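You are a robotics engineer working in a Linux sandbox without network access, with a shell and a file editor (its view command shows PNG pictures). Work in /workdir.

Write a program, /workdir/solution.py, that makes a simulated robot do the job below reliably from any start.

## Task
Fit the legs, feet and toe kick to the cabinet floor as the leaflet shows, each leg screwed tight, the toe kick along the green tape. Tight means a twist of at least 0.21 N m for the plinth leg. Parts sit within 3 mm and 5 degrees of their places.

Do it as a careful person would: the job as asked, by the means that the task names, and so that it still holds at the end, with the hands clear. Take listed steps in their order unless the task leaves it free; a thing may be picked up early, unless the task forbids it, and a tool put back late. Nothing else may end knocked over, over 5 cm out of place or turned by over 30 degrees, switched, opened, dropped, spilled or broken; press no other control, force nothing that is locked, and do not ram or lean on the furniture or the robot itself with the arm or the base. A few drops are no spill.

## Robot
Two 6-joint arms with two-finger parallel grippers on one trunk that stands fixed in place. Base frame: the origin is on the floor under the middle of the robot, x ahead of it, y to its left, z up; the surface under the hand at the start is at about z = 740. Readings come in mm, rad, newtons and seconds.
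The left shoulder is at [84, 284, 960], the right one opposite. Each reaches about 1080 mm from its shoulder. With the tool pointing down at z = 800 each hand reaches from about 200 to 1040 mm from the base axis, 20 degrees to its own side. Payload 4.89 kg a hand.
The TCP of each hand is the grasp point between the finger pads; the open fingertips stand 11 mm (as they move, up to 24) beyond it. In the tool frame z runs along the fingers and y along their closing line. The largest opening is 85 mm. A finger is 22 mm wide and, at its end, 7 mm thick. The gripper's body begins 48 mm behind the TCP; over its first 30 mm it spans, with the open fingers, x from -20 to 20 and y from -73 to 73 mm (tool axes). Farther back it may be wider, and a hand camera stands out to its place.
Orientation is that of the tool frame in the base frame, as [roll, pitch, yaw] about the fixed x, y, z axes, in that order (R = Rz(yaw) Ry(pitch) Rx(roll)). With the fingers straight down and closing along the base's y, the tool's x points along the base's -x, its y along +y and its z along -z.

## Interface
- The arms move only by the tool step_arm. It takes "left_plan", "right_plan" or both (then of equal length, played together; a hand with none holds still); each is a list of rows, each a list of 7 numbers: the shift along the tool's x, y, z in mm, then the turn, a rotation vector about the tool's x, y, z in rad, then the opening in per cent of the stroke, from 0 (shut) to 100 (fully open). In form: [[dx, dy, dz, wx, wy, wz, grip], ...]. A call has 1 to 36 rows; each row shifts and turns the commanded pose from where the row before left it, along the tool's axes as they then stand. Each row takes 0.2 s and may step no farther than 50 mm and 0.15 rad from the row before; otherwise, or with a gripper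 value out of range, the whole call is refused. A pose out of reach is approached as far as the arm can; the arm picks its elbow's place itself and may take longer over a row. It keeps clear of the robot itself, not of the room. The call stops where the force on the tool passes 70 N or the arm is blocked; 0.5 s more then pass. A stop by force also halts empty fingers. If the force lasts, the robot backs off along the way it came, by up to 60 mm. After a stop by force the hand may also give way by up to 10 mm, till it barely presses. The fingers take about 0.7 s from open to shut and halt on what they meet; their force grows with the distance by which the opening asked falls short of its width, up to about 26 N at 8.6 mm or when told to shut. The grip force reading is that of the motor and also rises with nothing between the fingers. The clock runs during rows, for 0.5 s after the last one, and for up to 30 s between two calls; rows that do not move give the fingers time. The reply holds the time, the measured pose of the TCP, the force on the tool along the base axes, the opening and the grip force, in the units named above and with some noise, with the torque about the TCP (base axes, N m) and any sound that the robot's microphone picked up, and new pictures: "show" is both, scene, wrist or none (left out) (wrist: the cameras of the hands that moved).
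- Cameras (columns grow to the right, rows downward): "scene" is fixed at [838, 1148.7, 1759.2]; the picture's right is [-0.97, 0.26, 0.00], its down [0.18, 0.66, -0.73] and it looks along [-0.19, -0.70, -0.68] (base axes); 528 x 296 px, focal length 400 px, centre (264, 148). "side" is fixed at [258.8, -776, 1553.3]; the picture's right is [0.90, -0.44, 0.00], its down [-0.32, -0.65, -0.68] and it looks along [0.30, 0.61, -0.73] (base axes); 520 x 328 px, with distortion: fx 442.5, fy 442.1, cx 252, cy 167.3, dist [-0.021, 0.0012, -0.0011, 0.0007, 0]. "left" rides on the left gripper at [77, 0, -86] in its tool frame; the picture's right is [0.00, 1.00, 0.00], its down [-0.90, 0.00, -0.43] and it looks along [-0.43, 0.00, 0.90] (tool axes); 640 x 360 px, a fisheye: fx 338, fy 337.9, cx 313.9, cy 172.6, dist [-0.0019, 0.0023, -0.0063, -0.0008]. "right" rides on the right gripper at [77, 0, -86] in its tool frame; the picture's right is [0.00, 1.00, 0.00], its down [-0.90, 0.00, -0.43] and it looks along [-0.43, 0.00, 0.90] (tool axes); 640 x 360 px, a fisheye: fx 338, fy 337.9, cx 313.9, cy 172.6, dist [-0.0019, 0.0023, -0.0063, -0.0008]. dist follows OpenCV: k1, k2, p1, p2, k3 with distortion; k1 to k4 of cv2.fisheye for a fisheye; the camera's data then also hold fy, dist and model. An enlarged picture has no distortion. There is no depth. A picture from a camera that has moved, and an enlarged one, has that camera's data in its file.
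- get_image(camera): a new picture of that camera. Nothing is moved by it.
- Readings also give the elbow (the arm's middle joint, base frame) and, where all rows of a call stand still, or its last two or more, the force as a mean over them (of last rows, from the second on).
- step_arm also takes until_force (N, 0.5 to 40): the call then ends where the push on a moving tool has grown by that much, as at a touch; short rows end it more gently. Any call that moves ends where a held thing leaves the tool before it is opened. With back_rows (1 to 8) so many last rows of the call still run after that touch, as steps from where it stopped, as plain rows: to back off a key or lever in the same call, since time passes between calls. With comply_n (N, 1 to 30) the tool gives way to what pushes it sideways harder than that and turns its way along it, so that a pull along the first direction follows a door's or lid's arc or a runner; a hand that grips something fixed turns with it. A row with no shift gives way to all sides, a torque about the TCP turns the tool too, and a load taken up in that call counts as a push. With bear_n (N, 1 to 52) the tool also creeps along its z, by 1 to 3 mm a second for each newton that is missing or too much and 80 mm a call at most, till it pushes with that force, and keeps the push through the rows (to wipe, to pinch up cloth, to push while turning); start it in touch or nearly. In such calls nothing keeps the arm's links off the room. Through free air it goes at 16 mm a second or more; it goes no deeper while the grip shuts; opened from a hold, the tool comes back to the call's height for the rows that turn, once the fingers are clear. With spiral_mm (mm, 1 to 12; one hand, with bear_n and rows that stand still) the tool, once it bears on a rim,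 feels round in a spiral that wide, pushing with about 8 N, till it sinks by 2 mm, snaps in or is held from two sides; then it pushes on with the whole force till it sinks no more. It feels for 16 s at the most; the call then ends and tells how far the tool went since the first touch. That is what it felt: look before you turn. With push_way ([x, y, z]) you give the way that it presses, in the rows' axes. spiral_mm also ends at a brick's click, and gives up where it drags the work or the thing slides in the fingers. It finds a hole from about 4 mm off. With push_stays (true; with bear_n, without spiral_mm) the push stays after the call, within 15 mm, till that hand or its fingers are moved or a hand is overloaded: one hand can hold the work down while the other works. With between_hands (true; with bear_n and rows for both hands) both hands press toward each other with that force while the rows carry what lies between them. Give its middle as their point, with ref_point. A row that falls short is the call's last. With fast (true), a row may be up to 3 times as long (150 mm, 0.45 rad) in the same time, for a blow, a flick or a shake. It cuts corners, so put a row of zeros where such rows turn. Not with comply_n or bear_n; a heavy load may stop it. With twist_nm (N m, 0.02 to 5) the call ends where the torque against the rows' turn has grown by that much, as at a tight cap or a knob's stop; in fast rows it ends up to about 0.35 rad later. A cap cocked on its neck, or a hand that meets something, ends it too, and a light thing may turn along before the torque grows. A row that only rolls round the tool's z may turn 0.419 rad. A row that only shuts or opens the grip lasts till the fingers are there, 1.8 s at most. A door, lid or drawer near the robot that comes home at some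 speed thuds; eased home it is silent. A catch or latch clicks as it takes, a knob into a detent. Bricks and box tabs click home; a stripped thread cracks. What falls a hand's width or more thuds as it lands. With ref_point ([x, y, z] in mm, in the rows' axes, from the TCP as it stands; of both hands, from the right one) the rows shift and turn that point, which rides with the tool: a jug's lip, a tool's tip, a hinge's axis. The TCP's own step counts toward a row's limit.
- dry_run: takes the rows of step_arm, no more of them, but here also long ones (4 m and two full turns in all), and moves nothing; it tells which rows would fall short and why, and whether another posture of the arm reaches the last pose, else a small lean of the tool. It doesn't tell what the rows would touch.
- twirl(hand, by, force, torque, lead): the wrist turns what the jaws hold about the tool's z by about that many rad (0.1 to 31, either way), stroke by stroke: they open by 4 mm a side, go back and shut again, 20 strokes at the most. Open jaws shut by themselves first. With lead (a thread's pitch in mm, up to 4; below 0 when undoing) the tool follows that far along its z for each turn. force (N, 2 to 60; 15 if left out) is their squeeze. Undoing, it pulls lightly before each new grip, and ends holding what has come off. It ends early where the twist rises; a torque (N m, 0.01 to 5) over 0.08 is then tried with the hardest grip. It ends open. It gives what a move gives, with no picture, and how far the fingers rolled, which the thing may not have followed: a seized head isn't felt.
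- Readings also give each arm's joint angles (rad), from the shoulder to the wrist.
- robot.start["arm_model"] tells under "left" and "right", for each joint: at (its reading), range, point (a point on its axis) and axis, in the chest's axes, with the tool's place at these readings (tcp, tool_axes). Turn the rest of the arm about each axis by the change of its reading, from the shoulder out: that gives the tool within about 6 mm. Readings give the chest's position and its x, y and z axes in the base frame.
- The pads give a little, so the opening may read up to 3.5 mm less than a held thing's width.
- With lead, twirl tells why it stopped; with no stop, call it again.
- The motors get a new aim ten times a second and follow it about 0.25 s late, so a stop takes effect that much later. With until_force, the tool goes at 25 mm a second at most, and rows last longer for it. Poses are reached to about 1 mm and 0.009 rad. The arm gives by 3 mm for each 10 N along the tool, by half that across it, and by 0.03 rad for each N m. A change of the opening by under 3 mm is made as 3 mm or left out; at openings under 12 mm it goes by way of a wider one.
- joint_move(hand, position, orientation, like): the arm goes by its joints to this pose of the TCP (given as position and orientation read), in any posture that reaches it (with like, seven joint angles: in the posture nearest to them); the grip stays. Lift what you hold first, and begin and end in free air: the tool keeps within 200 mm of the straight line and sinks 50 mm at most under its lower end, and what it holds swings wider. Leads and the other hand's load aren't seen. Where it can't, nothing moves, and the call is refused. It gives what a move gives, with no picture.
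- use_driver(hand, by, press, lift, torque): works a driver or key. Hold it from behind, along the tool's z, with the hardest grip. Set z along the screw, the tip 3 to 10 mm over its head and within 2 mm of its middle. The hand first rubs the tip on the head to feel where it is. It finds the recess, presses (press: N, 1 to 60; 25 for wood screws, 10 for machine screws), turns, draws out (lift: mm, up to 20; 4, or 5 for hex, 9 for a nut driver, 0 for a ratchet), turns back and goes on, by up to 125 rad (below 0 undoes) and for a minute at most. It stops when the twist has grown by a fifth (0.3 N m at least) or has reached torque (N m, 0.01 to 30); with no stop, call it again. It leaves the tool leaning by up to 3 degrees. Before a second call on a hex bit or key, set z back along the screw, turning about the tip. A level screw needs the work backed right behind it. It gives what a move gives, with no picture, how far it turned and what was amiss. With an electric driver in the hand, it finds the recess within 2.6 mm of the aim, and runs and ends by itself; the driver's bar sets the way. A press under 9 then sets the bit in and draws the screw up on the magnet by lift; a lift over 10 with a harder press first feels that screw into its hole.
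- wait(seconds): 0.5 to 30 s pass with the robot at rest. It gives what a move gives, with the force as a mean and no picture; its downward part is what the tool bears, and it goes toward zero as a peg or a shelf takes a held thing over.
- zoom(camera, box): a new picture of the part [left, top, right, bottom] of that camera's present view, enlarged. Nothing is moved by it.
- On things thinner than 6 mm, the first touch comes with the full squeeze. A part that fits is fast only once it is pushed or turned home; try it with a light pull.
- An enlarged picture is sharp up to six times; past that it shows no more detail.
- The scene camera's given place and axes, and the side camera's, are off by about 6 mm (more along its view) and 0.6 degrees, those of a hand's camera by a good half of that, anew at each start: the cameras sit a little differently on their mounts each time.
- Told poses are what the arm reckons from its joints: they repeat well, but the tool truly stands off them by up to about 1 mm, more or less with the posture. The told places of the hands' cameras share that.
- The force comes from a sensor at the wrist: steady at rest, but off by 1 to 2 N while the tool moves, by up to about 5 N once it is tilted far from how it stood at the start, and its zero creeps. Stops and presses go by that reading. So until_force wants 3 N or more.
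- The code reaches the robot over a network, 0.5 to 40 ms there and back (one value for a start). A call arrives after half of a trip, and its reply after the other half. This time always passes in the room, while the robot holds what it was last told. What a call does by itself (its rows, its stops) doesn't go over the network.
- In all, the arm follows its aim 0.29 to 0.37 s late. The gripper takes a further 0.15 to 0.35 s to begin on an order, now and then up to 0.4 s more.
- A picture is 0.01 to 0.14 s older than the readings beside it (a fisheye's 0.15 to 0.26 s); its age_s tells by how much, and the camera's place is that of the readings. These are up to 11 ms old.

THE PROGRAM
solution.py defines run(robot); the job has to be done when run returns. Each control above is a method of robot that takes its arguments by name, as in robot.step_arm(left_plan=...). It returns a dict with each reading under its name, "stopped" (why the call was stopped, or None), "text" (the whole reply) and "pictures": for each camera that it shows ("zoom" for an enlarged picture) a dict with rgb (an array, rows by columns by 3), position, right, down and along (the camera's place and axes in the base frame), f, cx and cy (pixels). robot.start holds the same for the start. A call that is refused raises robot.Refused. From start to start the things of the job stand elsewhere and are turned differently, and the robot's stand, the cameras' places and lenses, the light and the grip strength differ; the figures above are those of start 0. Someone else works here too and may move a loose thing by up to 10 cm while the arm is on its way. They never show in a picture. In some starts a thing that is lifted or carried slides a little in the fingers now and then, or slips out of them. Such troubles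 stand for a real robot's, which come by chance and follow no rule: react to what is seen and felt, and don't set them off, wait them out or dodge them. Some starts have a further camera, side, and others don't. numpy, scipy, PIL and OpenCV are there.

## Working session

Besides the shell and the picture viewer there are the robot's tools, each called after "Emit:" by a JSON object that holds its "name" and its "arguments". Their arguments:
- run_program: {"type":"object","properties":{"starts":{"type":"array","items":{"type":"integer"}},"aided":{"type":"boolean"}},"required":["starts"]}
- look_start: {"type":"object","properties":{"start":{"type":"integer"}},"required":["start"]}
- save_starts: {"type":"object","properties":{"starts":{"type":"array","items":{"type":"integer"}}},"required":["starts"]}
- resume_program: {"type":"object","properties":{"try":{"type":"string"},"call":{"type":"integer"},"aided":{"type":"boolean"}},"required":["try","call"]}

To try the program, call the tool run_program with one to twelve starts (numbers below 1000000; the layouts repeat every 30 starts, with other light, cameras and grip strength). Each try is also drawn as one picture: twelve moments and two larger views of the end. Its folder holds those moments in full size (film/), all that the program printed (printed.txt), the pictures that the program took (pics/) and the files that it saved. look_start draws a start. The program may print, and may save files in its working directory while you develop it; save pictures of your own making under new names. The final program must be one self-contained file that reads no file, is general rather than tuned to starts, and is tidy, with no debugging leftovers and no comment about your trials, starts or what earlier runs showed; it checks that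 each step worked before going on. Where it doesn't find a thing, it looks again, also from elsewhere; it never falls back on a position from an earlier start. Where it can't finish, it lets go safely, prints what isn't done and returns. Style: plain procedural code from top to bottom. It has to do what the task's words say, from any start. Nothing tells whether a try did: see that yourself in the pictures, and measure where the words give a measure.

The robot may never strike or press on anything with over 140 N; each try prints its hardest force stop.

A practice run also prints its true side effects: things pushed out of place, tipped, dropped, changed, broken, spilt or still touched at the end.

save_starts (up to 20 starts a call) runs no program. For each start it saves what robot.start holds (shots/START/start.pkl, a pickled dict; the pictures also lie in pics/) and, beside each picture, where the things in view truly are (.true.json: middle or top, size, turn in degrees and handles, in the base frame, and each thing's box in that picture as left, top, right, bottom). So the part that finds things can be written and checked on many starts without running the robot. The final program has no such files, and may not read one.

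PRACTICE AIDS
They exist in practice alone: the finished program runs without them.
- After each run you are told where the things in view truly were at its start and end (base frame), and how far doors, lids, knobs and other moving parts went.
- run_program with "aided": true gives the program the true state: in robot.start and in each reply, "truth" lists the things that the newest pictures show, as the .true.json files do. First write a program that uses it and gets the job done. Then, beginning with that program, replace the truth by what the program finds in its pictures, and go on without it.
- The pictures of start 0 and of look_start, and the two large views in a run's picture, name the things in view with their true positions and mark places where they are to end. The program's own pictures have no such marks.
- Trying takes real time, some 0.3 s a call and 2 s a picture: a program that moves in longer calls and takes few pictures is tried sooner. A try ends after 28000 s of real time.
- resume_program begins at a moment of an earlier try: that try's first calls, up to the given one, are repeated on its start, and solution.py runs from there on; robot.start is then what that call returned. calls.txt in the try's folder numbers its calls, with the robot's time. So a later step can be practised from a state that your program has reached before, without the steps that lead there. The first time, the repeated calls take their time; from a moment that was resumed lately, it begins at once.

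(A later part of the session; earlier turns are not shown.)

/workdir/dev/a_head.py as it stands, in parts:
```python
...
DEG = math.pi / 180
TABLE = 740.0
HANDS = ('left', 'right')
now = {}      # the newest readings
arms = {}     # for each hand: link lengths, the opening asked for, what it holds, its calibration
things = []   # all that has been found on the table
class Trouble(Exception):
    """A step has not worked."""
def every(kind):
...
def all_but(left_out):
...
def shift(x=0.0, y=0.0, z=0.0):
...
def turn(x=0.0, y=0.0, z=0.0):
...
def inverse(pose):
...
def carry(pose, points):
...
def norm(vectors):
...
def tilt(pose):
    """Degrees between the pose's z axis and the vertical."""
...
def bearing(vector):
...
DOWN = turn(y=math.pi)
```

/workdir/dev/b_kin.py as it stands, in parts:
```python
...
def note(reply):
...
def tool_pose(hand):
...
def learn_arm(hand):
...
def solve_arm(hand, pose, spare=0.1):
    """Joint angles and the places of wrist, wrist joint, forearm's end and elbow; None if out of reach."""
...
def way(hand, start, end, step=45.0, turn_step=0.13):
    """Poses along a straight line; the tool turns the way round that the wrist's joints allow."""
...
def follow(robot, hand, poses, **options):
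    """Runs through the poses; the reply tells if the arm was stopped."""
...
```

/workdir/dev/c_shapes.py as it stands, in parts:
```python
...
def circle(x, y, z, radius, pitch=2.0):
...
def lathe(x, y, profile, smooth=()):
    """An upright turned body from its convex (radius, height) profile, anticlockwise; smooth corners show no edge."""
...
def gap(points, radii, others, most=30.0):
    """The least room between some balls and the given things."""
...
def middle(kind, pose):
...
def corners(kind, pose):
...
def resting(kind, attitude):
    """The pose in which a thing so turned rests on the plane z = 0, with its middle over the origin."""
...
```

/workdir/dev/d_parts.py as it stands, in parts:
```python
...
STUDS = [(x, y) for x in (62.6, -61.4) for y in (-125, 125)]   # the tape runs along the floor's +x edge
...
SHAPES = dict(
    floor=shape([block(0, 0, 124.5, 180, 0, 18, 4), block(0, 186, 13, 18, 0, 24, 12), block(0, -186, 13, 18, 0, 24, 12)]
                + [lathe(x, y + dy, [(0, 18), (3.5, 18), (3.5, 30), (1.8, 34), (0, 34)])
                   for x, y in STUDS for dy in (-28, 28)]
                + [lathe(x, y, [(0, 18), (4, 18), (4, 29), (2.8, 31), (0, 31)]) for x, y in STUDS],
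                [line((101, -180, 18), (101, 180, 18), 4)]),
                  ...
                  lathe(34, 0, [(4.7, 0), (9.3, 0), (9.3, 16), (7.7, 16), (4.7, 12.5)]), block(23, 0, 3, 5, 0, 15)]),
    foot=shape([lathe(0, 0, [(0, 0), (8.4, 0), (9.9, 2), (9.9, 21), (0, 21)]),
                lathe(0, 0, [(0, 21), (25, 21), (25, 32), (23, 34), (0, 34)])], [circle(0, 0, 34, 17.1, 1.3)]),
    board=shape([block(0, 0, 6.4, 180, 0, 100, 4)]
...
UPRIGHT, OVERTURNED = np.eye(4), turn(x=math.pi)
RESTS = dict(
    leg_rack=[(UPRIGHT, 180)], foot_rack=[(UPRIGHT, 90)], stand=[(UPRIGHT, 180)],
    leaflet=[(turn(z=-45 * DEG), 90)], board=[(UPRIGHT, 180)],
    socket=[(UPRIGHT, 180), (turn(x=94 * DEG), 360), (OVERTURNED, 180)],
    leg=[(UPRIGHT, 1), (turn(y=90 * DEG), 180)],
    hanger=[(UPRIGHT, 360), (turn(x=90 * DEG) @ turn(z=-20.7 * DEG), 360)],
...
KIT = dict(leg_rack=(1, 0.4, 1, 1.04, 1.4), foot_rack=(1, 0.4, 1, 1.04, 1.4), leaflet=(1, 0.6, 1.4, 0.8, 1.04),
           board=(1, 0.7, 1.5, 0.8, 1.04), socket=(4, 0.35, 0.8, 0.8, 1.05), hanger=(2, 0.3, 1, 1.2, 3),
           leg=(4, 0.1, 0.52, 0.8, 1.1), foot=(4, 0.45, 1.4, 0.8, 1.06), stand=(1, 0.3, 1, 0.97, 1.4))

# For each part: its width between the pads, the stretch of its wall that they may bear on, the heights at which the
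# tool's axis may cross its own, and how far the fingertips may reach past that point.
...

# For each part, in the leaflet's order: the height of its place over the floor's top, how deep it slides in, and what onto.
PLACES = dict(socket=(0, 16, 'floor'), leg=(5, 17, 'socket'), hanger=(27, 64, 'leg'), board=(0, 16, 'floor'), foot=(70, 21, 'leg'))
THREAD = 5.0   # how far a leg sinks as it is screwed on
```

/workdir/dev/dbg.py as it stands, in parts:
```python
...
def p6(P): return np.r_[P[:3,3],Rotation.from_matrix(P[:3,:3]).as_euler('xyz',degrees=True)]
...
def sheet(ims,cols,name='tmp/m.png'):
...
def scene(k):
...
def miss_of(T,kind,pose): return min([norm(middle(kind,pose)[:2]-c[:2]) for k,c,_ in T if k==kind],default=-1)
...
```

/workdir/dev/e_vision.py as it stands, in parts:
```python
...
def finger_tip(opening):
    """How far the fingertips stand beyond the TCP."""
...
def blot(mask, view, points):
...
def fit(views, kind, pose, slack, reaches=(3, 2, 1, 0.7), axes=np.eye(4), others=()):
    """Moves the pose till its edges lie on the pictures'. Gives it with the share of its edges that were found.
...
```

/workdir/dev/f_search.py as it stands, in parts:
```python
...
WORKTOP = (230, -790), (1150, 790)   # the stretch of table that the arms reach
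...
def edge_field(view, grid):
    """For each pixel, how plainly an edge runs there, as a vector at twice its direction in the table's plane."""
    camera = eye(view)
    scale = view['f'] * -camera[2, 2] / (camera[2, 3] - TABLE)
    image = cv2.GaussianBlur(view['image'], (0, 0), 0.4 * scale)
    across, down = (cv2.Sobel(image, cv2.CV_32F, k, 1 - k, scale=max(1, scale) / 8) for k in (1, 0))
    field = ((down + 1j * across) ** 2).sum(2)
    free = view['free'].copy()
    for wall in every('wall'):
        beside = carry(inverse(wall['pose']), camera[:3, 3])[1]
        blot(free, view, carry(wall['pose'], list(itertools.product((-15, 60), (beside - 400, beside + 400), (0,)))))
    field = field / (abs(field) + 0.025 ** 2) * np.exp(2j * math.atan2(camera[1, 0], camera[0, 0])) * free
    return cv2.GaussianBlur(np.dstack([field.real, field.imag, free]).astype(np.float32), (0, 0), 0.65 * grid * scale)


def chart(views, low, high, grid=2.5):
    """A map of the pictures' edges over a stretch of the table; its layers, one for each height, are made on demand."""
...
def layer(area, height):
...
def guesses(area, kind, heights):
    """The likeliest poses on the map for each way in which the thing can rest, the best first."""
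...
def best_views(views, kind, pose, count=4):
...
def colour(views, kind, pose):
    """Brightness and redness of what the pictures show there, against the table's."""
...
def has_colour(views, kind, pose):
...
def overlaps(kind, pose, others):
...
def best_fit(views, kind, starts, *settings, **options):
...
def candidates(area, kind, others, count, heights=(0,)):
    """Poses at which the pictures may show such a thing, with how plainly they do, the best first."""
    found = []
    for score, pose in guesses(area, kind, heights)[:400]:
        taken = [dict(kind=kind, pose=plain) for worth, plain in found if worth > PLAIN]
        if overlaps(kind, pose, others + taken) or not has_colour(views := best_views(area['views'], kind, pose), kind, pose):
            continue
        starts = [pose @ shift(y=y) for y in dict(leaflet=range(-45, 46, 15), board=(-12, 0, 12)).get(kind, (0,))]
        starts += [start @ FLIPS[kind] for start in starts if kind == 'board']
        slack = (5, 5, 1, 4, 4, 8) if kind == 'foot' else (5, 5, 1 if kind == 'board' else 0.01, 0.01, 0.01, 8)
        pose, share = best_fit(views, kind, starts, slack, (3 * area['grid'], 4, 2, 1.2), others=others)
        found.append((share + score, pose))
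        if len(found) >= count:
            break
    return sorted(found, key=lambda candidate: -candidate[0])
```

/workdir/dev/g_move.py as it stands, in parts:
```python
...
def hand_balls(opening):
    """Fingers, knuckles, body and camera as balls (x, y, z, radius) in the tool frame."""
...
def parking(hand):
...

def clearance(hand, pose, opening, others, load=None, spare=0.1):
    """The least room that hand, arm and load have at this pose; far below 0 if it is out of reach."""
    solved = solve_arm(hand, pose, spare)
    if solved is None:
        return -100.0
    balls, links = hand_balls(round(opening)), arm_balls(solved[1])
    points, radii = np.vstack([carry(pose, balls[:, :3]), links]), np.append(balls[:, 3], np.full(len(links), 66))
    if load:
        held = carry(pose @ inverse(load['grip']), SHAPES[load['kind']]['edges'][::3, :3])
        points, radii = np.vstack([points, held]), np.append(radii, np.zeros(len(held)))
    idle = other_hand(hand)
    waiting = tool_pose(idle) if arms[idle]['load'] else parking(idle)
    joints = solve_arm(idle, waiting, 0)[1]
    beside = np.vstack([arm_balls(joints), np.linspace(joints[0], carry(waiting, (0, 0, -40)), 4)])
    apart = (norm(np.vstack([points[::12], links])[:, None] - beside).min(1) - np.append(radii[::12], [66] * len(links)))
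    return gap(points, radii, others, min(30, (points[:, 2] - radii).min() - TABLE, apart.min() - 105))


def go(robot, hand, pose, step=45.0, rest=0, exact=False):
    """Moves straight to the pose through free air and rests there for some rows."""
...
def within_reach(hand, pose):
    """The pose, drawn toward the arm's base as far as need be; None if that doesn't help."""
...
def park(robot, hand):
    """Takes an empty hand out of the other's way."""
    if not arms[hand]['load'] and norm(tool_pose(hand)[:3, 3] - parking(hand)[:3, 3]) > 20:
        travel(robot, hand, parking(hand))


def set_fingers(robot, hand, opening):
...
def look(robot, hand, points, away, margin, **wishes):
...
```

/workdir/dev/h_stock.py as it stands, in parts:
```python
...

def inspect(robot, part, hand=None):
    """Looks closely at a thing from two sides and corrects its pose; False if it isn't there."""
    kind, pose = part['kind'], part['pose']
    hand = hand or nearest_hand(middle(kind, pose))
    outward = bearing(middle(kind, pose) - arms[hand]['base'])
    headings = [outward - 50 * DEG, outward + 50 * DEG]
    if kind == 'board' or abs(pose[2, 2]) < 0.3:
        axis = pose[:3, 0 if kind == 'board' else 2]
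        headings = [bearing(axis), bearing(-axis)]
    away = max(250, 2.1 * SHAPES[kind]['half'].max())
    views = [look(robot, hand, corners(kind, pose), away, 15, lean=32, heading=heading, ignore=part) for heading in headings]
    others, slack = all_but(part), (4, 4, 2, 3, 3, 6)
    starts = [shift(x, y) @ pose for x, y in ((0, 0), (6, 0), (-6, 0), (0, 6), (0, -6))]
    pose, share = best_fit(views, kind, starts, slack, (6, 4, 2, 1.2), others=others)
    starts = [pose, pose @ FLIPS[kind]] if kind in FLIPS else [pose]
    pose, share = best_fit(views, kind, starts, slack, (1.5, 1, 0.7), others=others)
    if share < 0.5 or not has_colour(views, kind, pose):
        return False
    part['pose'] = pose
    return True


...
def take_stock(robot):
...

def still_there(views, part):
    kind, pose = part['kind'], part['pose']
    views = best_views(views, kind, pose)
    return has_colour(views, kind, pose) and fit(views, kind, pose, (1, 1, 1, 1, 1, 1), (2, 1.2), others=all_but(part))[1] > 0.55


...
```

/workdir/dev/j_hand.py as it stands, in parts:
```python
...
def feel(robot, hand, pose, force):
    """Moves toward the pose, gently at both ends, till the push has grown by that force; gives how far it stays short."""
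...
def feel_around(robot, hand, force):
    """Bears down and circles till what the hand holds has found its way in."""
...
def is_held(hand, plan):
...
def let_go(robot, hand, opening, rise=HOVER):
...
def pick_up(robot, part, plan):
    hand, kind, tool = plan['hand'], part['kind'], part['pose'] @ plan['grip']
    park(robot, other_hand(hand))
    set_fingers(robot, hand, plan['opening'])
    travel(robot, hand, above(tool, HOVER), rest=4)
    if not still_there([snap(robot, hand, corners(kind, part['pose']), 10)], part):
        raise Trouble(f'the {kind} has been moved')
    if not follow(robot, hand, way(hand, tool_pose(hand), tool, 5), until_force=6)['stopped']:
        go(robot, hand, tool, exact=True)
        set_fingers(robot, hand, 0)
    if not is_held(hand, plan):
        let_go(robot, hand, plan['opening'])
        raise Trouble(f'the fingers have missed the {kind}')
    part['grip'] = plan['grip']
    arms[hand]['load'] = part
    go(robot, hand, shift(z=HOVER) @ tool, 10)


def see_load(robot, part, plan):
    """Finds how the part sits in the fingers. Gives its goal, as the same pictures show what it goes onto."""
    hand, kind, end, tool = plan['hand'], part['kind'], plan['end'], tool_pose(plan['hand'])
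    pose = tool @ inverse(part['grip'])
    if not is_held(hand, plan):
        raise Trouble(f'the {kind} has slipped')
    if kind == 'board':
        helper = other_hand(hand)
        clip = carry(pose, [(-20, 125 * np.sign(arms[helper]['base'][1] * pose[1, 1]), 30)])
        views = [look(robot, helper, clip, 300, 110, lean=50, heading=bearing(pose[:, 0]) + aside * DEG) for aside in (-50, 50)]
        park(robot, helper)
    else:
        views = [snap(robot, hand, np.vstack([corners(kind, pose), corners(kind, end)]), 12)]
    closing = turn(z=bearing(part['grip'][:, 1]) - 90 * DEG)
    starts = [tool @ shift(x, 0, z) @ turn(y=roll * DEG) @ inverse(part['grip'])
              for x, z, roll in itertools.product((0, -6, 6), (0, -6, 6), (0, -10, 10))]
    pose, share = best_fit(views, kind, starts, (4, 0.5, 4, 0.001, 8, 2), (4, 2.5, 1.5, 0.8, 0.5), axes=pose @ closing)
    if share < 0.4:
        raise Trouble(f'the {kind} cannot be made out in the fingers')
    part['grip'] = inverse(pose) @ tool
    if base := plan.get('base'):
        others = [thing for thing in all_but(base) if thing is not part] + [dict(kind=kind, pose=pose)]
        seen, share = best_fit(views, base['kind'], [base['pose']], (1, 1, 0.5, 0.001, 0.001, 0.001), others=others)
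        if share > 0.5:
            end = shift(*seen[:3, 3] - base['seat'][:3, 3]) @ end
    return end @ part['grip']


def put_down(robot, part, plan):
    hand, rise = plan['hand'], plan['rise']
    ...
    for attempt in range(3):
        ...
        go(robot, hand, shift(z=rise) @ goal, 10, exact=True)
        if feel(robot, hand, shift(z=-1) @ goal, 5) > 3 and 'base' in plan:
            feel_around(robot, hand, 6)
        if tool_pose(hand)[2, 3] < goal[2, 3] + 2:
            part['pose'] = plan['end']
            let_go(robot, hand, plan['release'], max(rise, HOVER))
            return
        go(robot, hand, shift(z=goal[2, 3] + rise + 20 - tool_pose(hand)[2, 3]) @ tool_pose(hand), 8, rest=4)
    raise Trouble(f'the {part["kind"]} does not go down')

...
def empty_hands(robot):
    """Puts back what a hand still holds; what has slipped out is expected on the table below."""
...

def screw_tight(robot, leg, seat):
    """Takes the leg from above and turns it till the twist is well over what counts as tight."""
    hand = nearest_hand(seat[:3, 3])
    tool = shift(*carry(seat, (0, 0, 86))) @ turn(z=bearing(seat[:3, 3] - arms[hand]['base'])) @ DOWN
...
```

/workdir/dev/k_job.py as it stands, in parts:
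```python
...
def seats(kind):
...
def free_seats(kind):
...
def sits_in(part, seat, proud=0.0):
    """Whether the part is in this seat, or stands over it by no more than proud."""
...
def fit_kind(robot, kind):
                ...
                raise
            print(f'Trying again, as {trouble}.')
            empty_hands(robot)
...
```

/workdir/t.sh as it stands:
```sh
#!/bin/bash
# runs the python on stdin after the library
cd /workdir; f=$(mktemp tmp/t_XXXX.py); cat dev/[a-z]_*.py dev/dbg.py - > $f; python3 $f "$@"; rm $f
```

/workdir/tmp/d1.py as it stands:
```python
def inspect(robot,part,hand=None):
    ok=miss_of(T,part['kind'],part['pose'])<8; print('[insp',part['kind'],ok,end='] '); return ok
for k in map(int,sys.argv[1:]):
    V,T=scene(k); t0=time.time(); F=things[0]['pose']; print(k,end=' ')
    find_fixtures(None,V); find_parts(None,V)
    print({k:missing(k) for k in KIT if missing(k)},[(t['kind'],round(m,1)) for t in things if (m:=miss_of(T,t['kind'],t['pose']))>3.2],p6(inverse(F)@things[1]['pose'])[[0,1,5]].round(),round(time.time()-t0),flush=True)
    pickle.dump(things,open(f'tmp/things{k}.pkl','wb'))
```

View /workdir/tmp/m.png

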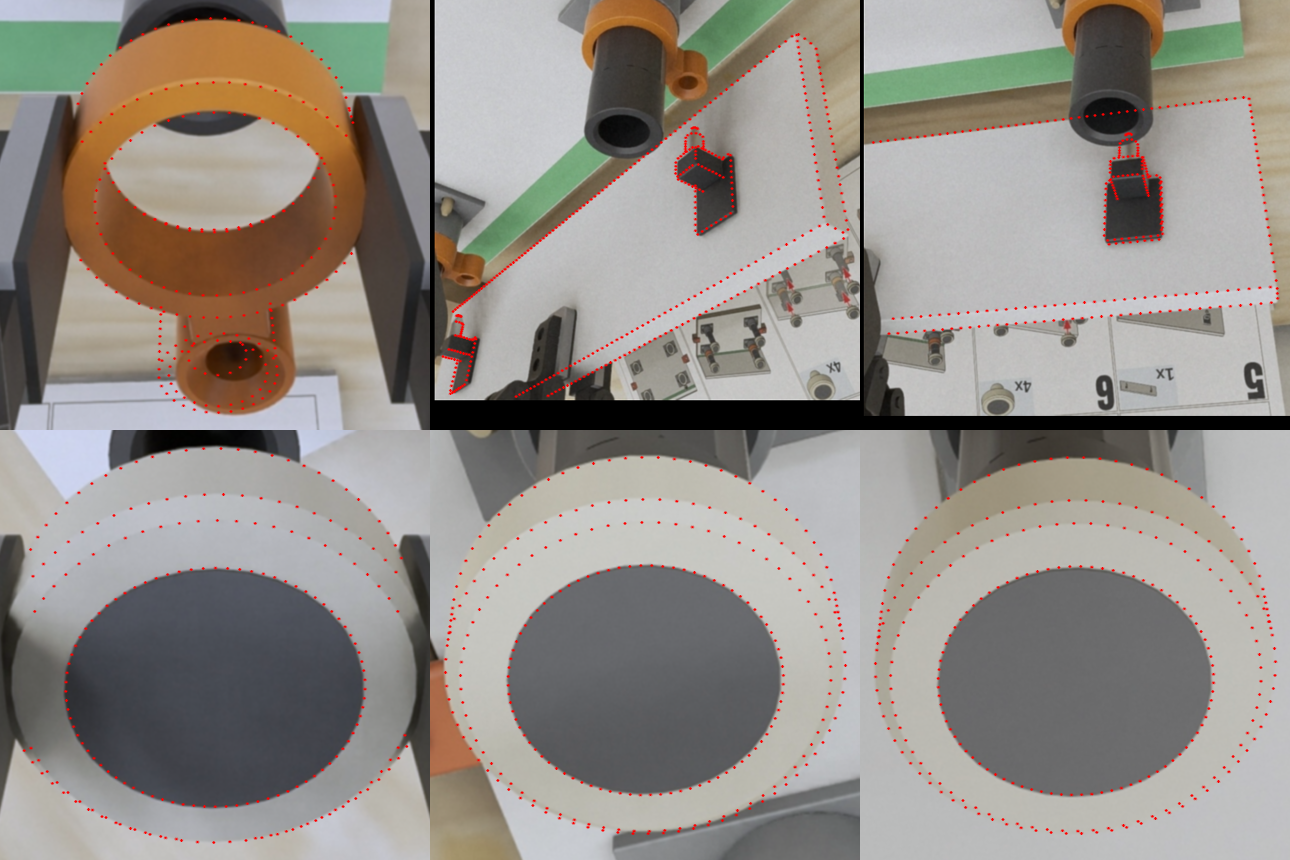

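```bash
cd /workdir && python3 - <<'E'
def edit(p,*pairs):
    p='/workdir/dev/'+p; s=open(p).read()
    for a,b in pairs:
        assert s.count(a)==1,(p,a,s.count(a))
        s=s.replace(a,b)
    open(p,'w').write(s)
open('/workdir/tmp/ed.py','w').write('''def edit(p,*pairs):
    p='/workdir/dev/'+p; s=open(p).read()
    for a,b in pairs:
        assert s.count(a)==1,(p,a,s.count(a))
        s=s.replace(a,b)
    open(p,'w').write(s)
def swap(p,name,new):
    import re
    p='/workdir/dev/'+p; s=open(p).read()
    m=re.search(r'^def '+name+r'\\(.*?(?=^\\S|\\Z)',s,re.S|re.M); assert m,name
    tail=m.group(0)[len(m.group(0).rstrip('\\n')):]
    open(p,'w').write(s[:m.start()]+(new.strip('\\n')+tail if new else '')+s[m.end():])
''')
s=open('/workdir/dev/d_parts.py').read()
i=s.index('# For each part: its width'); j=s.index("# For each part, in the leaflet's")
edit('d_parts.py',
(s[i:j],'''# The ways to hold each part: its width between the pads, the frame whose z axis lies between them, the turns (degrees)
# of the closing line about that axis, the stretch of it where the pads can bear, the heights at which the tool's axis may
# cross it, and how far the fingertips may reach past that point.
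HOLDS = dict(
    socket=[(42.6, UPRIGHT, range(0, 360, 10), (6, 27), (19,), (12, 9, 6.5, 5)),
            (45.8, UPRIGHT, (0, 180), (0, 5), (2.5,), (14, 9))],
    leg=[(32, UPRIGHT, range(0, 360, 5), (2, 86), (62, 43, 74, 24, 12), (8, 4, 0))],
    hanger=[(42.6, UPRIGHT, range(0, 360, 10), (0, 16), (14, 2), (11.5, 9, 7, 5)),
            (16, shift(z=8) @ turn(x=90 * DEG), (0, 180), (-2, 3), (0,), (4,))],
    board=[(12.8, UPRIGHT, (90, 270), (0, 100), (88,), (18,))],
    foot=[(50, UPRIGHT, range(0, 360, 10), (20, 31.5), (26, 31, 21), (10, 6))])

'''),
("(9.9, 21), (0, 21)]),\n                lathe(0, 0, [(0, 21), (25, 21), (25, 32), (23, 34), (0, 34)])], [circle(0, 0, 34, 17.1, 1.3)]),",
 "(9.9, 20), (0, 20)]),\n                lathe(0, 0, [(0, 20), (25, 20), (25, 31.5), (23, 33.5), (0, 33.5)])], [circle(0, 0, 33.8, 17.1, 1.3)]),"),
("foot=(70, 21, 'leg')","foot=(71, 20, 'leg')"),
("socket=[(UPRIGHT, 180), (turn(x=94 * DEG), 360), (OVERTURNED, 180)],","socket=[(UPRIGHT, 180), (turn(x=94 * DEG), 360), (turn(y=124 * DEG), 360), (OVERTURNED, 180)],"))
E
cat > dev/i_plan.py <<'E'


# ---------------------------------------------------------------- choosing a grip

HOVER = 45.0
MOST_LEAN = 78.0   # degrees
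TIPPED = turn(y=60 * DEG)   # from here a part that is let go falls upright


@functools.lru_cache(None)
def grips(kind):
    """The ways to hold a part, as tool poses in its own frame, with its width and the length on which the pads bear."""
    tools, sizes = [], []
    for width, frame, yaws, wall, heights, depths in HOLDS[kind]:
        tip, axis = finger_tip(width), [(0, 0, z) for z in np.arange(*wall, 0.5)]
        turns = frame @ np.array([turn(z=yaw * DEG) for yaw in yaws])
        for height, depth, lean in itertools.product(heights, depths, range(-180, 180, 15)):
            tool = shift(z=height) @ turn(y=lean * DEG) @ DOWN @ shift(z=depth - tip)
            x, _, z = carry(inverse(tool), axis).T
            length = 0.5 * np.sum((abs(x) < 10) & (z < tip - 1) & (z > tip - 36))
            if length >= 4:
                tools.append(turns @ tool)
                sizes += [(width, length)] * len(turns)
    return np.vstack(tools), *np.transpose(sizes)


def above(tool, height):
    """The tool's pose, raised in the plane of its pads."""
    up = (0, 0, 1) - tool[2, 1] * tool[:3, 1]
    return shift(*up * height / norm(up)) @ tool


def awkwardness(tools):
    """A cost that grows as the tool leans and as its closing line leaves the level."""
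    lean, slant = tilt(tools @ DOWN), np.arcsin(abs(tools[..., 2, 1]).clip(0, 1)) / DEG
    return np.where((lean < MOST_LEAN) & (slant < 37), (lean / 45) ** 2 + (slant / 14) ** 2, np.inf)


def finger_room(hand, width, tool, rise, others):
    """A cost for the lack of room at this pose and on the way down to it, and the best opening."""
    best = np.inf, 0
    if not solve_arm(hand, above(tool, rise + 20)) or (shut := clearance(hand, tool, width, others)) < 0.7:
        return best
    for cost, extra in ((0, 18), (0.4, 10), (1.3, 5)):
        if cost + 4 / shut < best[0]:
            rooms = [clearance(hand, above(tool, height), width + extra, others) for height in (0, rise / 3, rise)]
            if min(rooms) > 0.7:
                best = min(best, (cost + 4 / min(shut, *rooms) + 4 / min(rooms[1:]), width + extra))
    return best


def twins(kind, grip):
    """Turns of a part about its own axis that make no difference."""
    if kind in ('leg', 'foot'):
        return np.array([turn(z=yaw * DEG - bearing(grip[:, 1])) for yaw in range(0, 360, 30)])
    return np.array([UPRIGHT, turn(z=math.pi)] if kind == 'socket' else [UPRIGHT])


def plan_move(part, ends, rise):
    """The easiest way to take a part to one of these poses, which it enters from rise above; None if there is none."""
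    kind, others, known = part['kind'], all_but(part), {}
    tools, widths, lengths = grips(kind)
    costs = awkwardness(part['pose'] @ tools) + 10 / lengths.clip(0, 20)
    lean = np.min([abs(tilt(tools @ DOWN) - tilt(end)) for end in ends], 0)
    least = np.where(lean < MOST_LEAN, (lean / 45) ** 2, np.inf)
    best = dict(cost=30)
    for number in np.argsort(costs + least)[:2500]:
        grip, width = tools[number], widths[number]
        if costs[number] + least[number] + 2 >= best['cost']:
            break
        fingers = hand_balls(round(width + 3))
        if gap(carry(part['pose'] @ grip, fingers[:, :3]), fingers[:, 3], [part]) < 1.2:
            continue
        for hand in HANDS:
            cramped, opening = finger_room(hand, width, part['pose'] @ grip, HOVER, others)
            so_far = costs[number] + cramped + 0.7 * (hand != hand_for(part['pose'][:3, 3]))
            if so_far + least[number] + 0.5 >= best['cost']:
                continue
            goals = (np.array(ends)[:, None] @ twins(kind, grip)).reshape(-1, 4, 4)
            for goal, cost in zip(goals, so_far + awkwardness(goals @ grip)):
                if cost + 0.5 < best['cost']:
                    key = hand, (goal @ grip + 1e-4).round(2).tobytes()
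                    if key not in known:
                        known[key] = finger_room(hand, width, goal @ grip, max(rise, HOVER), others)
                    if cost + known[key][0] < best['cost']:
                        best = dict(cost=cost + known[key][0], hand=hand, grip=grip, width=width, opening=opening,
                                    end=goal, release=known[key][1], rise=rise)
    return best if 'hand' in best else None


def free_spots(part):
    """Roomy spots near the part and within easy reach, on the stretch of table that the things found have marked out."""
    size, spots = SHAPES[part['kind']]['half'].max(), []
    grid = [np.array([x, y, TABLE + 10]) for x in range(400, 860, 25) for y in range(-600, 601, 25)
            if cv2.pointPolygonTest(now['table'], (x, y), True) > 20]
    for spot in sorted(grid, key=lambda spot: 0.04 * norm(spot - part['pose'][:3, 3]) + 0.05 * abs(spot[0] - 550)
                       - gap(spot[None], size, all_but(part), 60)):
        if len(spots) < 3 and all(norm(spot - other) > 100 for other in spots):
            spots.append(spot)
    return spots


def plan_aside(part):
    """A way to set the part down on a free spot: upright, or else as much nearer to upright as the hand can turn it."""
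    kind = part['kind']
    for attitude in (UPRIGHT, turn(y=90 * DEG) if kind == 'leg' else TIPPED, part['pose']):
        poses = [turn(z=yaw * DEG) @ resting(kind, attitude) for yaw in range(0, 360, 30)]
        if kind in ('leg', 'foot') and attitude is UPRIGHT:
            poses = poses[:1]
        elif kind == 'leg':
            poses = sorted(poses, key=lambda pose: pose[0, 2])[:3]
        if plan := plan_move(part, [shift(*spot[:2], TABLE) @ pose for spot in free_spots(part) for pose in poses], 10):
            return dict(plan, tipped=attitude is TIPPED)
    return None
E
PYTHONPATH=tmp python3 - <<'E'
from ed import *
import re
for f in ('h_stock.py','j_hand.py'):
    p='/workdir/dev/'+f; s=open(p).read().replace('nearest_hand','hand_for'); open(p,'w').write(s)
swap('h_stock.py','hand_for','''def hand_for(point):
    """The hand that is at work, if the point is within its easy reach, or else the nearer one."""
    far = {hand: norm(arms[hand]['base'][:2] - point[:2]) for hand in HANDS}
    return min(HANDS, key=lambda hand: far[hand] - 300 * (far[hand] < 800 and not is_parked(hand)))''')
edit('g_move.py',
("def clearance(hand","""def is_parked(hand):
    return norm(tool_pose(hand)[:3, 3] - parking(hand)[:3, 3]) < 20


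def clearance(hand"""),
("and norm(tool_pose(hand)[:3, 3] - parking(hand)[:3, 3]) > 20:","and not is_parked(hand):"))
swap('g_move.py','travel','''def routes(hand, start, goal):
    """Lists of stops on the way to the goal: straight there, or up, across and down, or that by way of the arm's front."""
    yield [goal]
    base = arms[hand]['base']
    for detour, rise in itertools.product((False, True), (0, 30, 60, 100, 150, 220, -80)):
        height = max(start[2, 3], goal[2, 3]) + rise
        up, over = (within_reach(hand, shift(z=max(height - end[2, 3], 0)) @ end) for end in (start, goal))
        if up is not None and over is not None:
            yield [up] + [shift(base[0] + 450, 0.6 * base[1], height) @ DOWN] * detour + [over, goal]


def travel(robot, hand, goal, rest=1):
    """Takes the first route to the goal that keeps clear of all things, and rests there for some rows."""
    start, load, opening = tool_pose(hand), arms[hand]['load'], now[hand + '_gripper_width']
    tight = [(end, clearance(hand, end, opening, all_but(load), load, 0) - 3) for end in (start, goal)]

    def free(pose):
        need = min(18, *(room + 0.1 * norm(pose[:2, 3] - end[:2, 3]) for end, room in tight))
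        return clearance(hand, pose, opening, all_but(load), load, 0.02) > need

    for stops in routes(hand, start, goal):
        path = [start]
        for stop in stops:
            if not np.allclose(path[-1], stop):
                path += way(hand, path[-1], stop, 16 if load else 22, 0.065)
        if all(free(pose) for pose in path[1:]):
            reply = follow(robot, hand, path[2:-1:2] + [goal] * (1 + rest))
            if reply['stopped']:
                raise Trouble(reply['stopped'])
            if norm(tool_pose(hand)[:3, 3] - goal[:3, 3]) > 8:
                go(robot, hand, goal, rest=rest)
            return
    raise Trouble(f'the {hand} arm finds no free way')''')
edit('h_stock.py',
("def inspect(robot, part, hand=None):","def inspect(robot, part):"),
("hand = hand or hand_for(","hand = hand_for("),
("""    if share < 0.5 or not has_colour(views, kind, pose):
        return False
    part['pose'] = pose
""","""    if share < (0.5 if has_colour(views, kind, pose) else 0.8):
        return False
    if tilt(pose) < 1.5:
        pose = shift(*middle(kind, pose)) @ turn(z=bearing(pose[:, 0])) @ shift(*-SHAPES[kind]['middle'])
    part['pose'] = pose
"""))
swap('h_stock.py','still_there','''def still_there(views, part):
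    kind, pose = part['kind'], part['pose']
    views = best_views(views, kind, pose)
    share = fit(views, kind, pose, (1, 1, 1, 1, 1, 1), (2, 1.2), others=all_but(part))[1]
    return share > (0.55 if has_colour(views, kind, pose) else 0.8)''')
edit('j_hand.py',
("    part['grip'] = plan['grip']\n","    part['grip'] = inverse(part['pose']) @ tool_pose(hand)\n"),
("""    starts = [tool @ shift(x, 0, z) @ turn(y=roll * DEG) @ inverse(part['grip'])
              for x, z, roll in itertools.product((0, -6, 6), (0, -6, 6), (0, -10, 10))]
    pose, share = best_fit(views, kind, starts, (4, 0.5, 4, 0.001, 8, 2), (4, 2.5, 1.5, 0.8, 0.5), axes=pose @ closing)
    if share < 0.4:
""","""    reaches, starts = (4, 2.5, 1.5, 0.8, 0.5), [pose @ turn(z=yaw * DEG) for yaw in (0, -7, 7)]
    pose, share = best_fit(views, kind, starts, (4, 1, 4, 0.001, 0.001, 4), reaches, axes=pose @ closing)
    starts = [tool @ shift(x, 0, z) @ turn(y=roll * DEG) @ inverse(tool) @ pose
              for x, z, roll in itertools.product((0, -7, 7), (0, -7, 7), (0, -12, 12))]
    slid, better = best_fit(views, kind, starts, (4, 1, 4, 0.001, 8, 4), reaches, axes=pose @ closing)
    if norm(corners(kind, slid) - corners(kind, pose)).max() > 1 and better > share + 0.02:
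        pose, share = slid, better
    if share < 0.4:
"""),
("""        if feel(robot, hand, shift(z=-1) @ goal, 5) > 3 and 'base' in plan:
            feel_around(robot, hand, 6)
        if tool_pose(hand)[2, 3] < goal[2, 3] + 2:
            part['pose'] = plan['end']
            let_go(robot, hand, plan['release'], max(rise, HOVER))
            return
""","""        if feel(robot, hand, shift(z=-1) @ goal, 5) > 3 and 'base' in plan and is_held(hand, plan):
            feel_around(robot, hand, 6)
        if tool_pose(hand)[2, 3] < goal[2, 3] + 2.5:
            part['pose'] = plan['end']
            if plan.get('tipped'):
                tip_over(robot, part, plan)
            let_go(robot, hand, plan['release'], max(rise, HOVER))
            return
"""),
("def put_down(",'''def tip_over(robot, part, plan):
    """Lets a part that stands tipped on the table fall upright between the fingers."""
    set_fingers(robot, plan['hand'], plan['release'])
    note(robot.wait(seconds=1))
    lowest = min(corners(part['kind'], part['pose']), key=lambda corner: corner[2])
    part['pose'] = shift(*lowest) @ turn(*-part['pose'][:3, 1] * tilt(TIPPED) * DEG) @ shift(*-lowest) @ part['pose']


def put_down('''))
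swap('k_job.py','run','''def check_all(robot):
    """Looks at every fitted part once more; one that has left its place counts as loose again."""
    for x, y in STUDS:
        spot = carry(every('floor')[0]['pose'], [(x, y, 60)])
        views = [look(robot, hand_for(spot[0]), spot, 280, 90, lean=50, heading=heading * DEG) for heading in (-45, 45)]
        for part in things:
            if 'place' in part and gap(spot, 0, [part], 50) < 45 and not still_there(views, part):
                if not (inspect(robot, part) and sits_in(part, part['seat'])):
                    del part['place']


def run(robot):
    note(robot.start)
    for hand in HANDS:
        learn_arm(hand)
    try:
        take_stock(robot)
        for attempt in range(2):
            if any(free_seats(kind) for kind in PLACES):
                for kind in PLACES:
                    fit_kind(robot, kind)
                check_all(robot)
    except (Trouble, robot.Refused) as trouble:
        print(f'Giving up: {trouble}.')
    stand_back(robot)
    undone = {kind: KIT[kind][0] - sum('place' in part for part in every(kind)) for kind in PLACES}
    if any(undone.values()):
        print('Not fitted:', ', '.join(f'{count} x {kind}' for kind, count in undone.items() if count))
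    else:
        print('All parts are fitted, and the legs are tight.')''')
edit('j_hand.py',("def screw_tight(",'''def stand_back(robot):
    try:
        empty_hands(robot)
        for hand in HANDS:
            park(robot, hand)
    except (Trouble, robot.Refused) as trouble:
        print(f'The hands could not be parked: {trouble}.')


def screw_tight('''))
edit('k_job.py',("print(f'Trying again, as {trouble}.')","print(f'Trying again: {trouble}.')"))
E
export OMP_NUM_THREADS=1; cat > tmp/p3.py <<'E'
def lean(T): return round(float(tilt(T@DOWN)))
things[:]=pickle.load(open(f'tmp/things8.pkl','rb'))
now['table']=cv2.convexHull(np.vstack([corners(t['kind'],t['pose'])[:,:2] for t in things if t['kind']!='wall']).astype(np.float32))
for kind in ('socket','hanger','foot','leg'):
    for att in [r[0] for r in RESTS[kind][1:]]+[OVERTURNED]*(kind in('leg','hanger')):
        part=every(kind)[0]; keep=part['pose']; t0=time.time()
        part['pose']=shift(*middle(kind,keep)[:2],TABLE)@turn(z=1)@resting(kind,att)
        plan=plan_move(part,seats(kind),30); how='seat'
        if not plan: plan=plan_aside(part); how='aside'
        print(kind,round(tilt(att)),how,plan and (plan['hand'],round(plan['cost'],1),plan['width'],lean(part['pose']@plan['grip']),lean(plan['end']@plan['grip']),round(tilt(plan['end'])),plan['end'][:2,3].round()),round(time.time()-t0),flush=True)
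        part['pose']=keep
E
./t.sh < tmp/p3.py
```

```text
socket 94 aside ('left', np.float64(4.2), np.float64(42.6), 49, 45, 0, array([ 425., -250.])) 2
socket 124 aside ('left', np.float64(2.3), np.float64(42.6), 34, 30, 60, array([ 413., -250.])) 2
socket 180 aside ('left', np.float64(3.0), np.float64(45.8), 0, 0, 180, array([ 425., -250.])) 2
hanger 90 seat ('right', np.float64(4.9), np.float64(42.6), 31, 60, 0, array([ 652., -104.])) 0
hanger 180 aside ('right', np.float64(2.9), np.float64(42.6), 0, 0, 180, array([ 419., -259.])) 5
foot 52 seat ('right', np.float64(3.5), np.float64(50.0), 22, 30, 0, array([ 652., -104.])) 0
foot 180 aside ('right', np.float64(3.3), np.float64(50.0), 0, 0, 180, array([ 475., -325.])) 18
leg 90 seat ('left', np.float64(4.3), np.float64(32.0), 45, 45, 0, array([529., 146.])) 0
leg 180 aside ('left', np.float64(4.5), np.float64(32.0), 45, 45, 90, array([462., 322.])) 5
```

```bash
cd /workdir && export OMP_NUM_THREADS=1; ./t.sh <<'E'
things[:]=[]
for kind in ('socket','hanger','foot'):
    tools,widths,lengths=grips(kind)
    P=shift(600,300,TABLE)@resting(kind,OVERTURNED)
    for g,w,l in zip(tools,widths,lengths):
        if abs(g[1,1])>0.999 and 100<tilt(g@DOWN)<140:
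            rows=[]
            for A in (OVERTURNED,TIPPED):
                T=[shift(600,300,TABLE)@turn(z=y*DEG)@resting(kind,A)@g for y in range(0,360,60)]
                rows+=[round(float(tilt(T[0]@DOWN))),np.array([clearance('left',t,w,[]) for t in T]).round()]
            f=hand_balls(round(w+3))
            if rows[2]<80 and max(rows[1])>-10: print(kind,w,l,'self',round(gap(carry(P@g,f[:,:3]),f[:,3],[dict(kind=kind,pose=P)]),1),*rows)
E
```

```text
socket 42.6 21.0 self 0.1 45 [-100.   -8.   -8.   -8.   -8.   -8.] 75 [-100. -100.  -34. -100.  -34. -100.]
socket 42.6 19.5 self 0.1 60 [-100.   -7.   -7.   -7.   -7.   -7.] 60 [  -1.   -1.   -1. -100.   -1.   -1.]
socket 42.6 21.0 self 0.1 45 [  -8.   -8.   -8. -100.   -8.   -8.] 75 [-100. -100.    8.    8.    8. -100.]
socket 42.6 21.0 self 0.1 45 [-100.   -6.   -6.   -6.   -6.   -6.] 75 [-100. -100.  -33. -100.  -33. -100.]
socket 42.6 19.5 self 0.1 60 [-100.   -6.   -6.   -6.   -6.   -6.] 60 [   1.    1.    1. -100.    1.    1.]
socket 42.6 21.0 self 0.1 45 [  -6.   -6.   -6. -100.   -6.   -6.] 75 [-100. -100.    9.    9.    9. -100.]
socket 42.6 21.0 self 0.1 45 [-100.   -4.   -4.   -4.   -4.   -4.] 75 [-100. -100.  -33. -100.  -33. -100.]
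socket 42.6 19.5 self 0.1 60 [-100.   -5.   -5.   -5.   -5.   -5.] 60 [   2.    2.    2. -100.    2.    2.]
socket 42.6 21.0 self 0.1 45 [  -4.   -4.   -4. -100.   -4.   -4.] 75 [-100. -100.    9.    9.    9. -100.]
socket 42.6 19.0 self 0.1 45 [-100.   -3.   -3.   -3.   -3.   -3.] 75 [-100. -100.  -32. -100.  -32. -100.]
socket 42.6 19.5 self 0.1 60 [-100.   -4.   -4.   -4.   -4.   -4.] 60 [   3.    3.    3. -100.    3.    3.]
socket 42.6 19.0 self 0.1 45 [  -3.   -3.   -3. -100.   -3.   -3.] 75 [-100. -100.   10.   10.   10. -100.]
socket 45.8 5.0 self 1.6 45 [-100.    7.    7.    7.    7.    7.] 75 [-100. -100.  -43. -100.  -43. -100.]
socket 45.8 5.0 self 1.6 60 [-100.    8.    8.    8.    8.    8.] 60 [ -10.  -10.  -10. -100.  -10.  -10.]
socket 45.8 5.0 self 1.6 75 [-100. -100.   -9.   -9.   -9. -100.] 45 [  15.   15.   15. -100.   15.   15.]
socket 45.8 5.0 self 1.6 45 [   7.    7.    7. -100.    7.    7.] 75 [-100. -100.   -1.   -1.   -1. -100.]
socket 45.8 5.0 self 1.6 45 [-100.   10.   10.   10.   10.   10.] 75 [-100. -100.  -42. -100.  -42. -100.]
socket 45.8 5.0 self 1.6 60 [-100.   10.   10.   10.   10.   10.] 60 [  -8.   -8.   -8. -100.   -8.   -8.]
socket 45.8 5.0 self 1.6 75 [-100. -100.   -8.   -8.   -8. -100.] 45 [  18.   18.   18. -100.   18.   18.]
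socket 45.8 5.0 self 1.6 45 [  10.   10.   10. -100.   10.   10.] 75 [-100. -100.    0.    0.    0. -100.]
hanger 42.6 16.0 self 1.7 45 [-100.   -9.   -9.   -9.   -9.   -9.] 75 [-100. -100.  -28. -100.  -28. -100.]
hanger 42.6 16.0 self 1.7 45 [  -9.   -9.   -9. -100.   -9.   -9.] 75 [-100. -100.   14.   14.   14. -100.]
hanger 42.6 16.0 self 1.7 45 [-100.   -2.   -2.   -2.   -2.   -2.] 75 [-100. -100.  -36. -100.  -36. -100.]
hanger 42.6 14.0 self 1.7 60 [-100.   -1.   -1.   -1.   -1.   -1.] 60 [  -3.   -3.   -3. -100.   -3.   -3.]
hanger 42.6 16.0 self 1.7 45 [  -2.   -2.   -2. -100.   -2.   -2.] 75 [-100. -100.    6.    6.    6. -100.]
hanger 42.6 13.5 self 1.7 45 [-100.   -0.   -0.   -0.   -0.   -0.] 75 [-100. -100.  -35. -100.  -35. -100.]
hanger 42.6 14.0 self 1.7 60 [-100.    0.    0.    0.    0.    0.] 60 [  -1.   -1.   -1. -100.   -1.   -1.]
hanger 42.6 13.5 self 1.7 45 [  -0.   -0.   -0. -100.   -0.   -0.] 75 [-100. -100.    7.    7.    7. -100.]
hanger 42.6 10.5 self 1.7 45 [-100.    1.    1.    1.    1.    1.] 75 [-100. -100.  -35. -100.  -35. -100.]
hanger 42.6 14.0 self 1.7 60 [-100.    1.    1.    1.    1.    1.] 60 [  -0.   -0.   -0. -100.   -0.   -0.]
hanger 42.6 10.5 self 1.7 45 [   1.    1.    1. -100.    1.    1.] 75 [-100. -100.    7.    7.    7. -100.]
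hanger 42.6 8.0 self 1.7 45 [-100.    3.    3.    3.    3.    3.] 75 [-100. -100.  -34. -100.  -34. -100.]
hanger 42.6 10.5 self 1.7 60 [-100.    2.    2.    2.    2.    2.] 60 [   1.    1.    1. -100.    1.    1.]
hanger 42.6 8.0 self 1.7 45 [   3.    3.    3. -100.    3.    3.] 75 [-100. -100.    8.    8.    8. -100.]
foot 50.0 11.5 self 1.6 45 [-100.   -7.   -7.   -7.   -7.   -7.] 75 [-100. -100.  -50. -100.  -50. -100.]
foot 50.0 11.5 self 1.5 60 [-100.   -7.   -7.   -7.   -7.   -7.] 60 [ -16.  -16.  -16. -100.  -16.  -16.]
foot 50.0 11.5 self 1.6 45 [  -7.   -7.   -7. -100.   -7.   -7.] 75 [-100. -100.   -8.   -8.   -8. -100.]
foot 50.0 11.5 self 1.5 45 [-100.   -5.   -5.   -5.   -5.   -5.] 75 [-100. -100.  -49. -100.  -49. -100.]
foot 50.0 11.5 self 1.5 60 [-100.   -5.   -5.   -5.   -5.   -5.] 60 [ -14.  -14.  -14. -100.  -14.  -14.]
foot 50.0 11.5 self 1.5 45 [  -5.   -5.   -5. -100.   -5.   -5.] 75 [-100. -100.   -7.   -7.   -7. -100.]
foot 50.0 11.5 self 1.5 45 [-100.   -2.   -2.   -2.   -2.   -2.] 75 [-100. -100.  -52. -100.  -52. -100.]
foot 50.0 11.5 self 1.5 60 [-100.   -2.   -2.   -2.   -2.   -2.] 60 [ -19.  -19.  -19. -100.  -19.  -19.]
foot 50.0 11.5 self 1.5 45 [  -2.   -2.   -2. -100.   -2.   -2.] 75 [-100. -100.  -10.  -10.  -10. -100.]
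foot 50.0 8.5 self 1.5 45 [-100.    0.    0.    0.    0.    0.] 75 [-100. -100.  -51. -100.  -51. -100.]
foot 50.0 11.5 self 1.5 60 [-100.   -0.   -0.   -0.   -0.   -0.] 60 [ -17.  -17.  -17. -100.  -17.  -17.]
foot 50.0 8.5 self 1.5 45 [   0.    0.    0. -100.    0.    0.] 75 [-100. -100.   -9.   -9.   -9. -100.]
```

```bash
cd /workdir && export OMP_NUM_THREADS=1; PYTHONPATH=tmp python3 - <<'E'
from ed import *
edit('i_plan.py',("TIPPED = turn(y=60 * DEG)","TIPPED = turn(y=70 * DEG)"),("[:2500]",""))
edit('d_parts.py',("(26, 31, 21), (10, 6))","(26, 31, 20), (10, 6, 4))"))
E
./t.sh < tmp/p3.py
```

```text
socket 94 aside ('left', np.float64(4.2), np.float64(42.6), 49, 45, 0, array([ 425., -250.])) 2
socket 124 aside ('left', np.float64(2.1), np.float64(42.6), 34, 20, 70, array([ 412., -250.])) 2
socket 180 aside ('left', np.float64(5.9), np.float64(45.8), 60, 50, 70, array([ 412., -250.])) 1
hanger 90 seat ('right', np.float64(4.9), np.float64(42.6), 31, 60, 0, array([ 652., -104.])) 0
hanger 180 aside ('right', np.float64(2.9), np.float64(42.6), 0, 0, 180, array([ 419., -259.])) 5
foot 52 seat ('right', np.float64(3.3), np.float64(50.0), 22, 30, 0, array([ 652., -104.])) 0
foot 180 aside ('right', np.float64(7.4), np.float64(50.0), 45, 65, 70, array([ 425., -209.])) 5
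leg 90 seat ('left', np.float64(4.3), np.float64(32.0), 45, 45, 0, array([529., 146.])) 0
leg 180 aside ('left', np.float64(4.5), np.float64(32.0), 45, 45, 90, array([462., 322.])) 5
```

```bash
cd /workdir && export OMP_NUM_THREADS=1; PYTHONPATH=tmp python3 - <<'E'
from ed import *
edit('i_plan.py',("""        if kind in ('leg', 'foot') and attitude is UPRIGHT:
            poses = poses[:1]
        elif kind == 'leg':
            poses = sorted(poses, key=lambda pose: pose[0, 2])[:3]
""","""        if attitude is UPRIGHT:
            poses = poses[:1] if kind in ('leg', 'foot') else poses
        elif attitude is not TIPPED:
            poses = sorted(poses, key=lambda pose: 3 * pose[0, 2] - pose[0, 0])[:3]   # its top toward the robot
"""))
edit('f_search.py',("""    field = field / (abs(field)""","""    for leaflet in every('leaflet'):
        blot(free, view, corners('leaflet', leaflet['pose'] @ shift(-5))[:4])
    field = field / (abs(field)"""),
("board=(-12, 0, 12))","board=range(-60, 61, 15))"))
E
./t.sh <<'E'
things[:]=pickle.load(open(f'tmp/things8.pkl','rb'))
now['table']=cv2.convexHull(np.vstack([corners(t['kind'],t['pose'])[:,:2] for t in things if t['kind']!='wall']).astype(np.float32))
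part=every('hanger')[0]; keep=part['pose']
for yaw in (1,3,5):
    part['pose']=shift(*middle('hanger',keep)[:2],TABLE)@turn(z=yaw)@resting('hanger',OVERTURNED)
    for k in range(3):
        plan=plan_aside(part); print(yaw,plan['hand'],round(plan['cost'],1),tilt(part['pose']@plan['grip']@DOWN).round(),p6(plan['end'])); part['pose']=plan['end']
        if plan['tipped']: break
E
(./t.sh 9 16 < tmp/d1.py & ./t.sh 27 28 < tmp/d1.py; wait)
```

```text
1 right 2.9 0.0 [ 414.01 -249.48  756.    180.      0.     -2.7 ]
1 right 6.9 45.0 [ 419.36 -259.77  780.69    0.     70.     60.  ]
3 right 2.9 0.0 [ 414.11 -248.45  756.    180.      0.     -8.11]
3 right 6.9 45.0 [ 419.36 -259.77  780.69    0.     70.     60.  ]
5 right 2.9 0.0 [ 414.3  -247.43  756.    180.      0.    -13.52]
5 right 6.4 45.0 [ 436.28 -250.    780.69    0.     70.    180.  ]
9 [insp board False] [insp board False] [insp board False] [insp board False] [insp board False] [insp leg True] [insp leg True] {'board': 1} [] [263.  50.  -4.] 48
27 [insp board False] [insp board False] [insp board False] [insp board False] [insp leg True] [insp leg True] {'board': 1} [] [254.  52.   0.] 53
16 [insp board True] [insp leg True] [insp leg True] {} [] [264.  11.  -1.] 52
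28 [insp board True] [insp leg True] [insp leg True] [insp leg True] [insp socket True] {'foot': 1} [] [239.  17.   6.] 52
```

```bash
cd /workdir && export OMP_NUM_THREADS=1; cat > tmp/d2.py <<'E'
for k in map(int,sys.argv[1:]):
    V,T=scene(k); things[:]=[t for t in pickle.load(open(f'tmp/things{k}.pkl','rb')) if t['kind'] in ('floor','leaflet','wall','leg_rack','foot_rack')]
    area=chart(V,*WORKTOP,4); print(k,[(c,t['yaw']) for n,c,t in T if n=='board'])
    n=0
    for sc,P in guesses(area,'board',(0,4))[:400]:
        if overlaps('board',P,things): continue
        vs=best_views(V,'board',P); ok=has_colour(vs,'board',P); m=miss_of(T,'board',P)
        if ok or m<70:
            print(round(sc,2),p6(P)[[0,1,2,5]].round(),np.round(colour(vs,'board',P),2),ok,round(m)); n+=1
        if n>13: break
    if k==9:
        ims=[]
        for h in (0,100):
            L=layer(area,h); im=(norm(L)*400).clip(0,255).astype(np.uint8); ims.append(cv2.resize(np.dstack([im]*3),None,fx=2,fy=2))
        sheet(ims,2)
E
./t.sh 9 27 < tmp/d2.py
```

```text
9 [(array([ 573., -652.,  790.]), 178.0)]
0.18 [ 546. -645.  744.   89.] [0.73 1.01] True 27
0.18 [ 522. -645.  744.   89.] [0.77 1.01] True 51
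0.17 [ 522. -645.  740.   89.] [0.75 1.02] True 51
0.17 [ 542. -645.  740.   89.] [0.72 1.02] True 31
0.16 [ 594. -645.  744.   89.] [0.7  1.03] False 21
0.16 [ 598. -649.  740.   89.] [0.77 1.01] True 26
0.15 [ 791. -398.  740.    0.] [0.88 1.03] True 329
0.15 [ 791. -438.  740.    0.] [0.9  1.03] True 299
0.14 [815. 158. 740.   0.] [0.89 1.03] True 843
0.14 [ 791. -482.  740.    0.] [0.9  1.03] True 269
0.14 [ 791. -398.  744.    0.] [0.88 1.04] True 329
0.14 [815. 162. 744.   0.] [0.88 1.03] True 847
0.13 [ 791. -438.  744.    0.] [0.89 1.03] True 299
0.13 [815. 250. 740.   0.] [0.93 1.02] True 932
27 [(array([ 692., -622.,  790.]), 158.0)]
0.19 [ 677. -614.  740.   70.] [0.65 1.03] False 18
0.19 [ 669. -610.  744.   70.] [0.66 1.04] False 26
0.19 [ 729. -634.  740.   70.] [0.67 1.03] False 39
0.19 [ 721. -630.  744.   70.] [0.66 1.03] False 31
0.14 [834. 655. 740.  89.] [0.94 1.02] True 1276
0.13 [834. 655. 744.  89.] [0.93 1.02] True 1276
0.13 [810. 655. 744.  89.] [0.94 1.02] True 1273
0.13 [858. 655. 740.  89.] [0.94 1.02] True 1279
0.13 [858. 655. 744.  89.] [0.92 1.02] True 1279
0.13 [778. 655. 744.  89.] [0.94 1.02] True 1271
```

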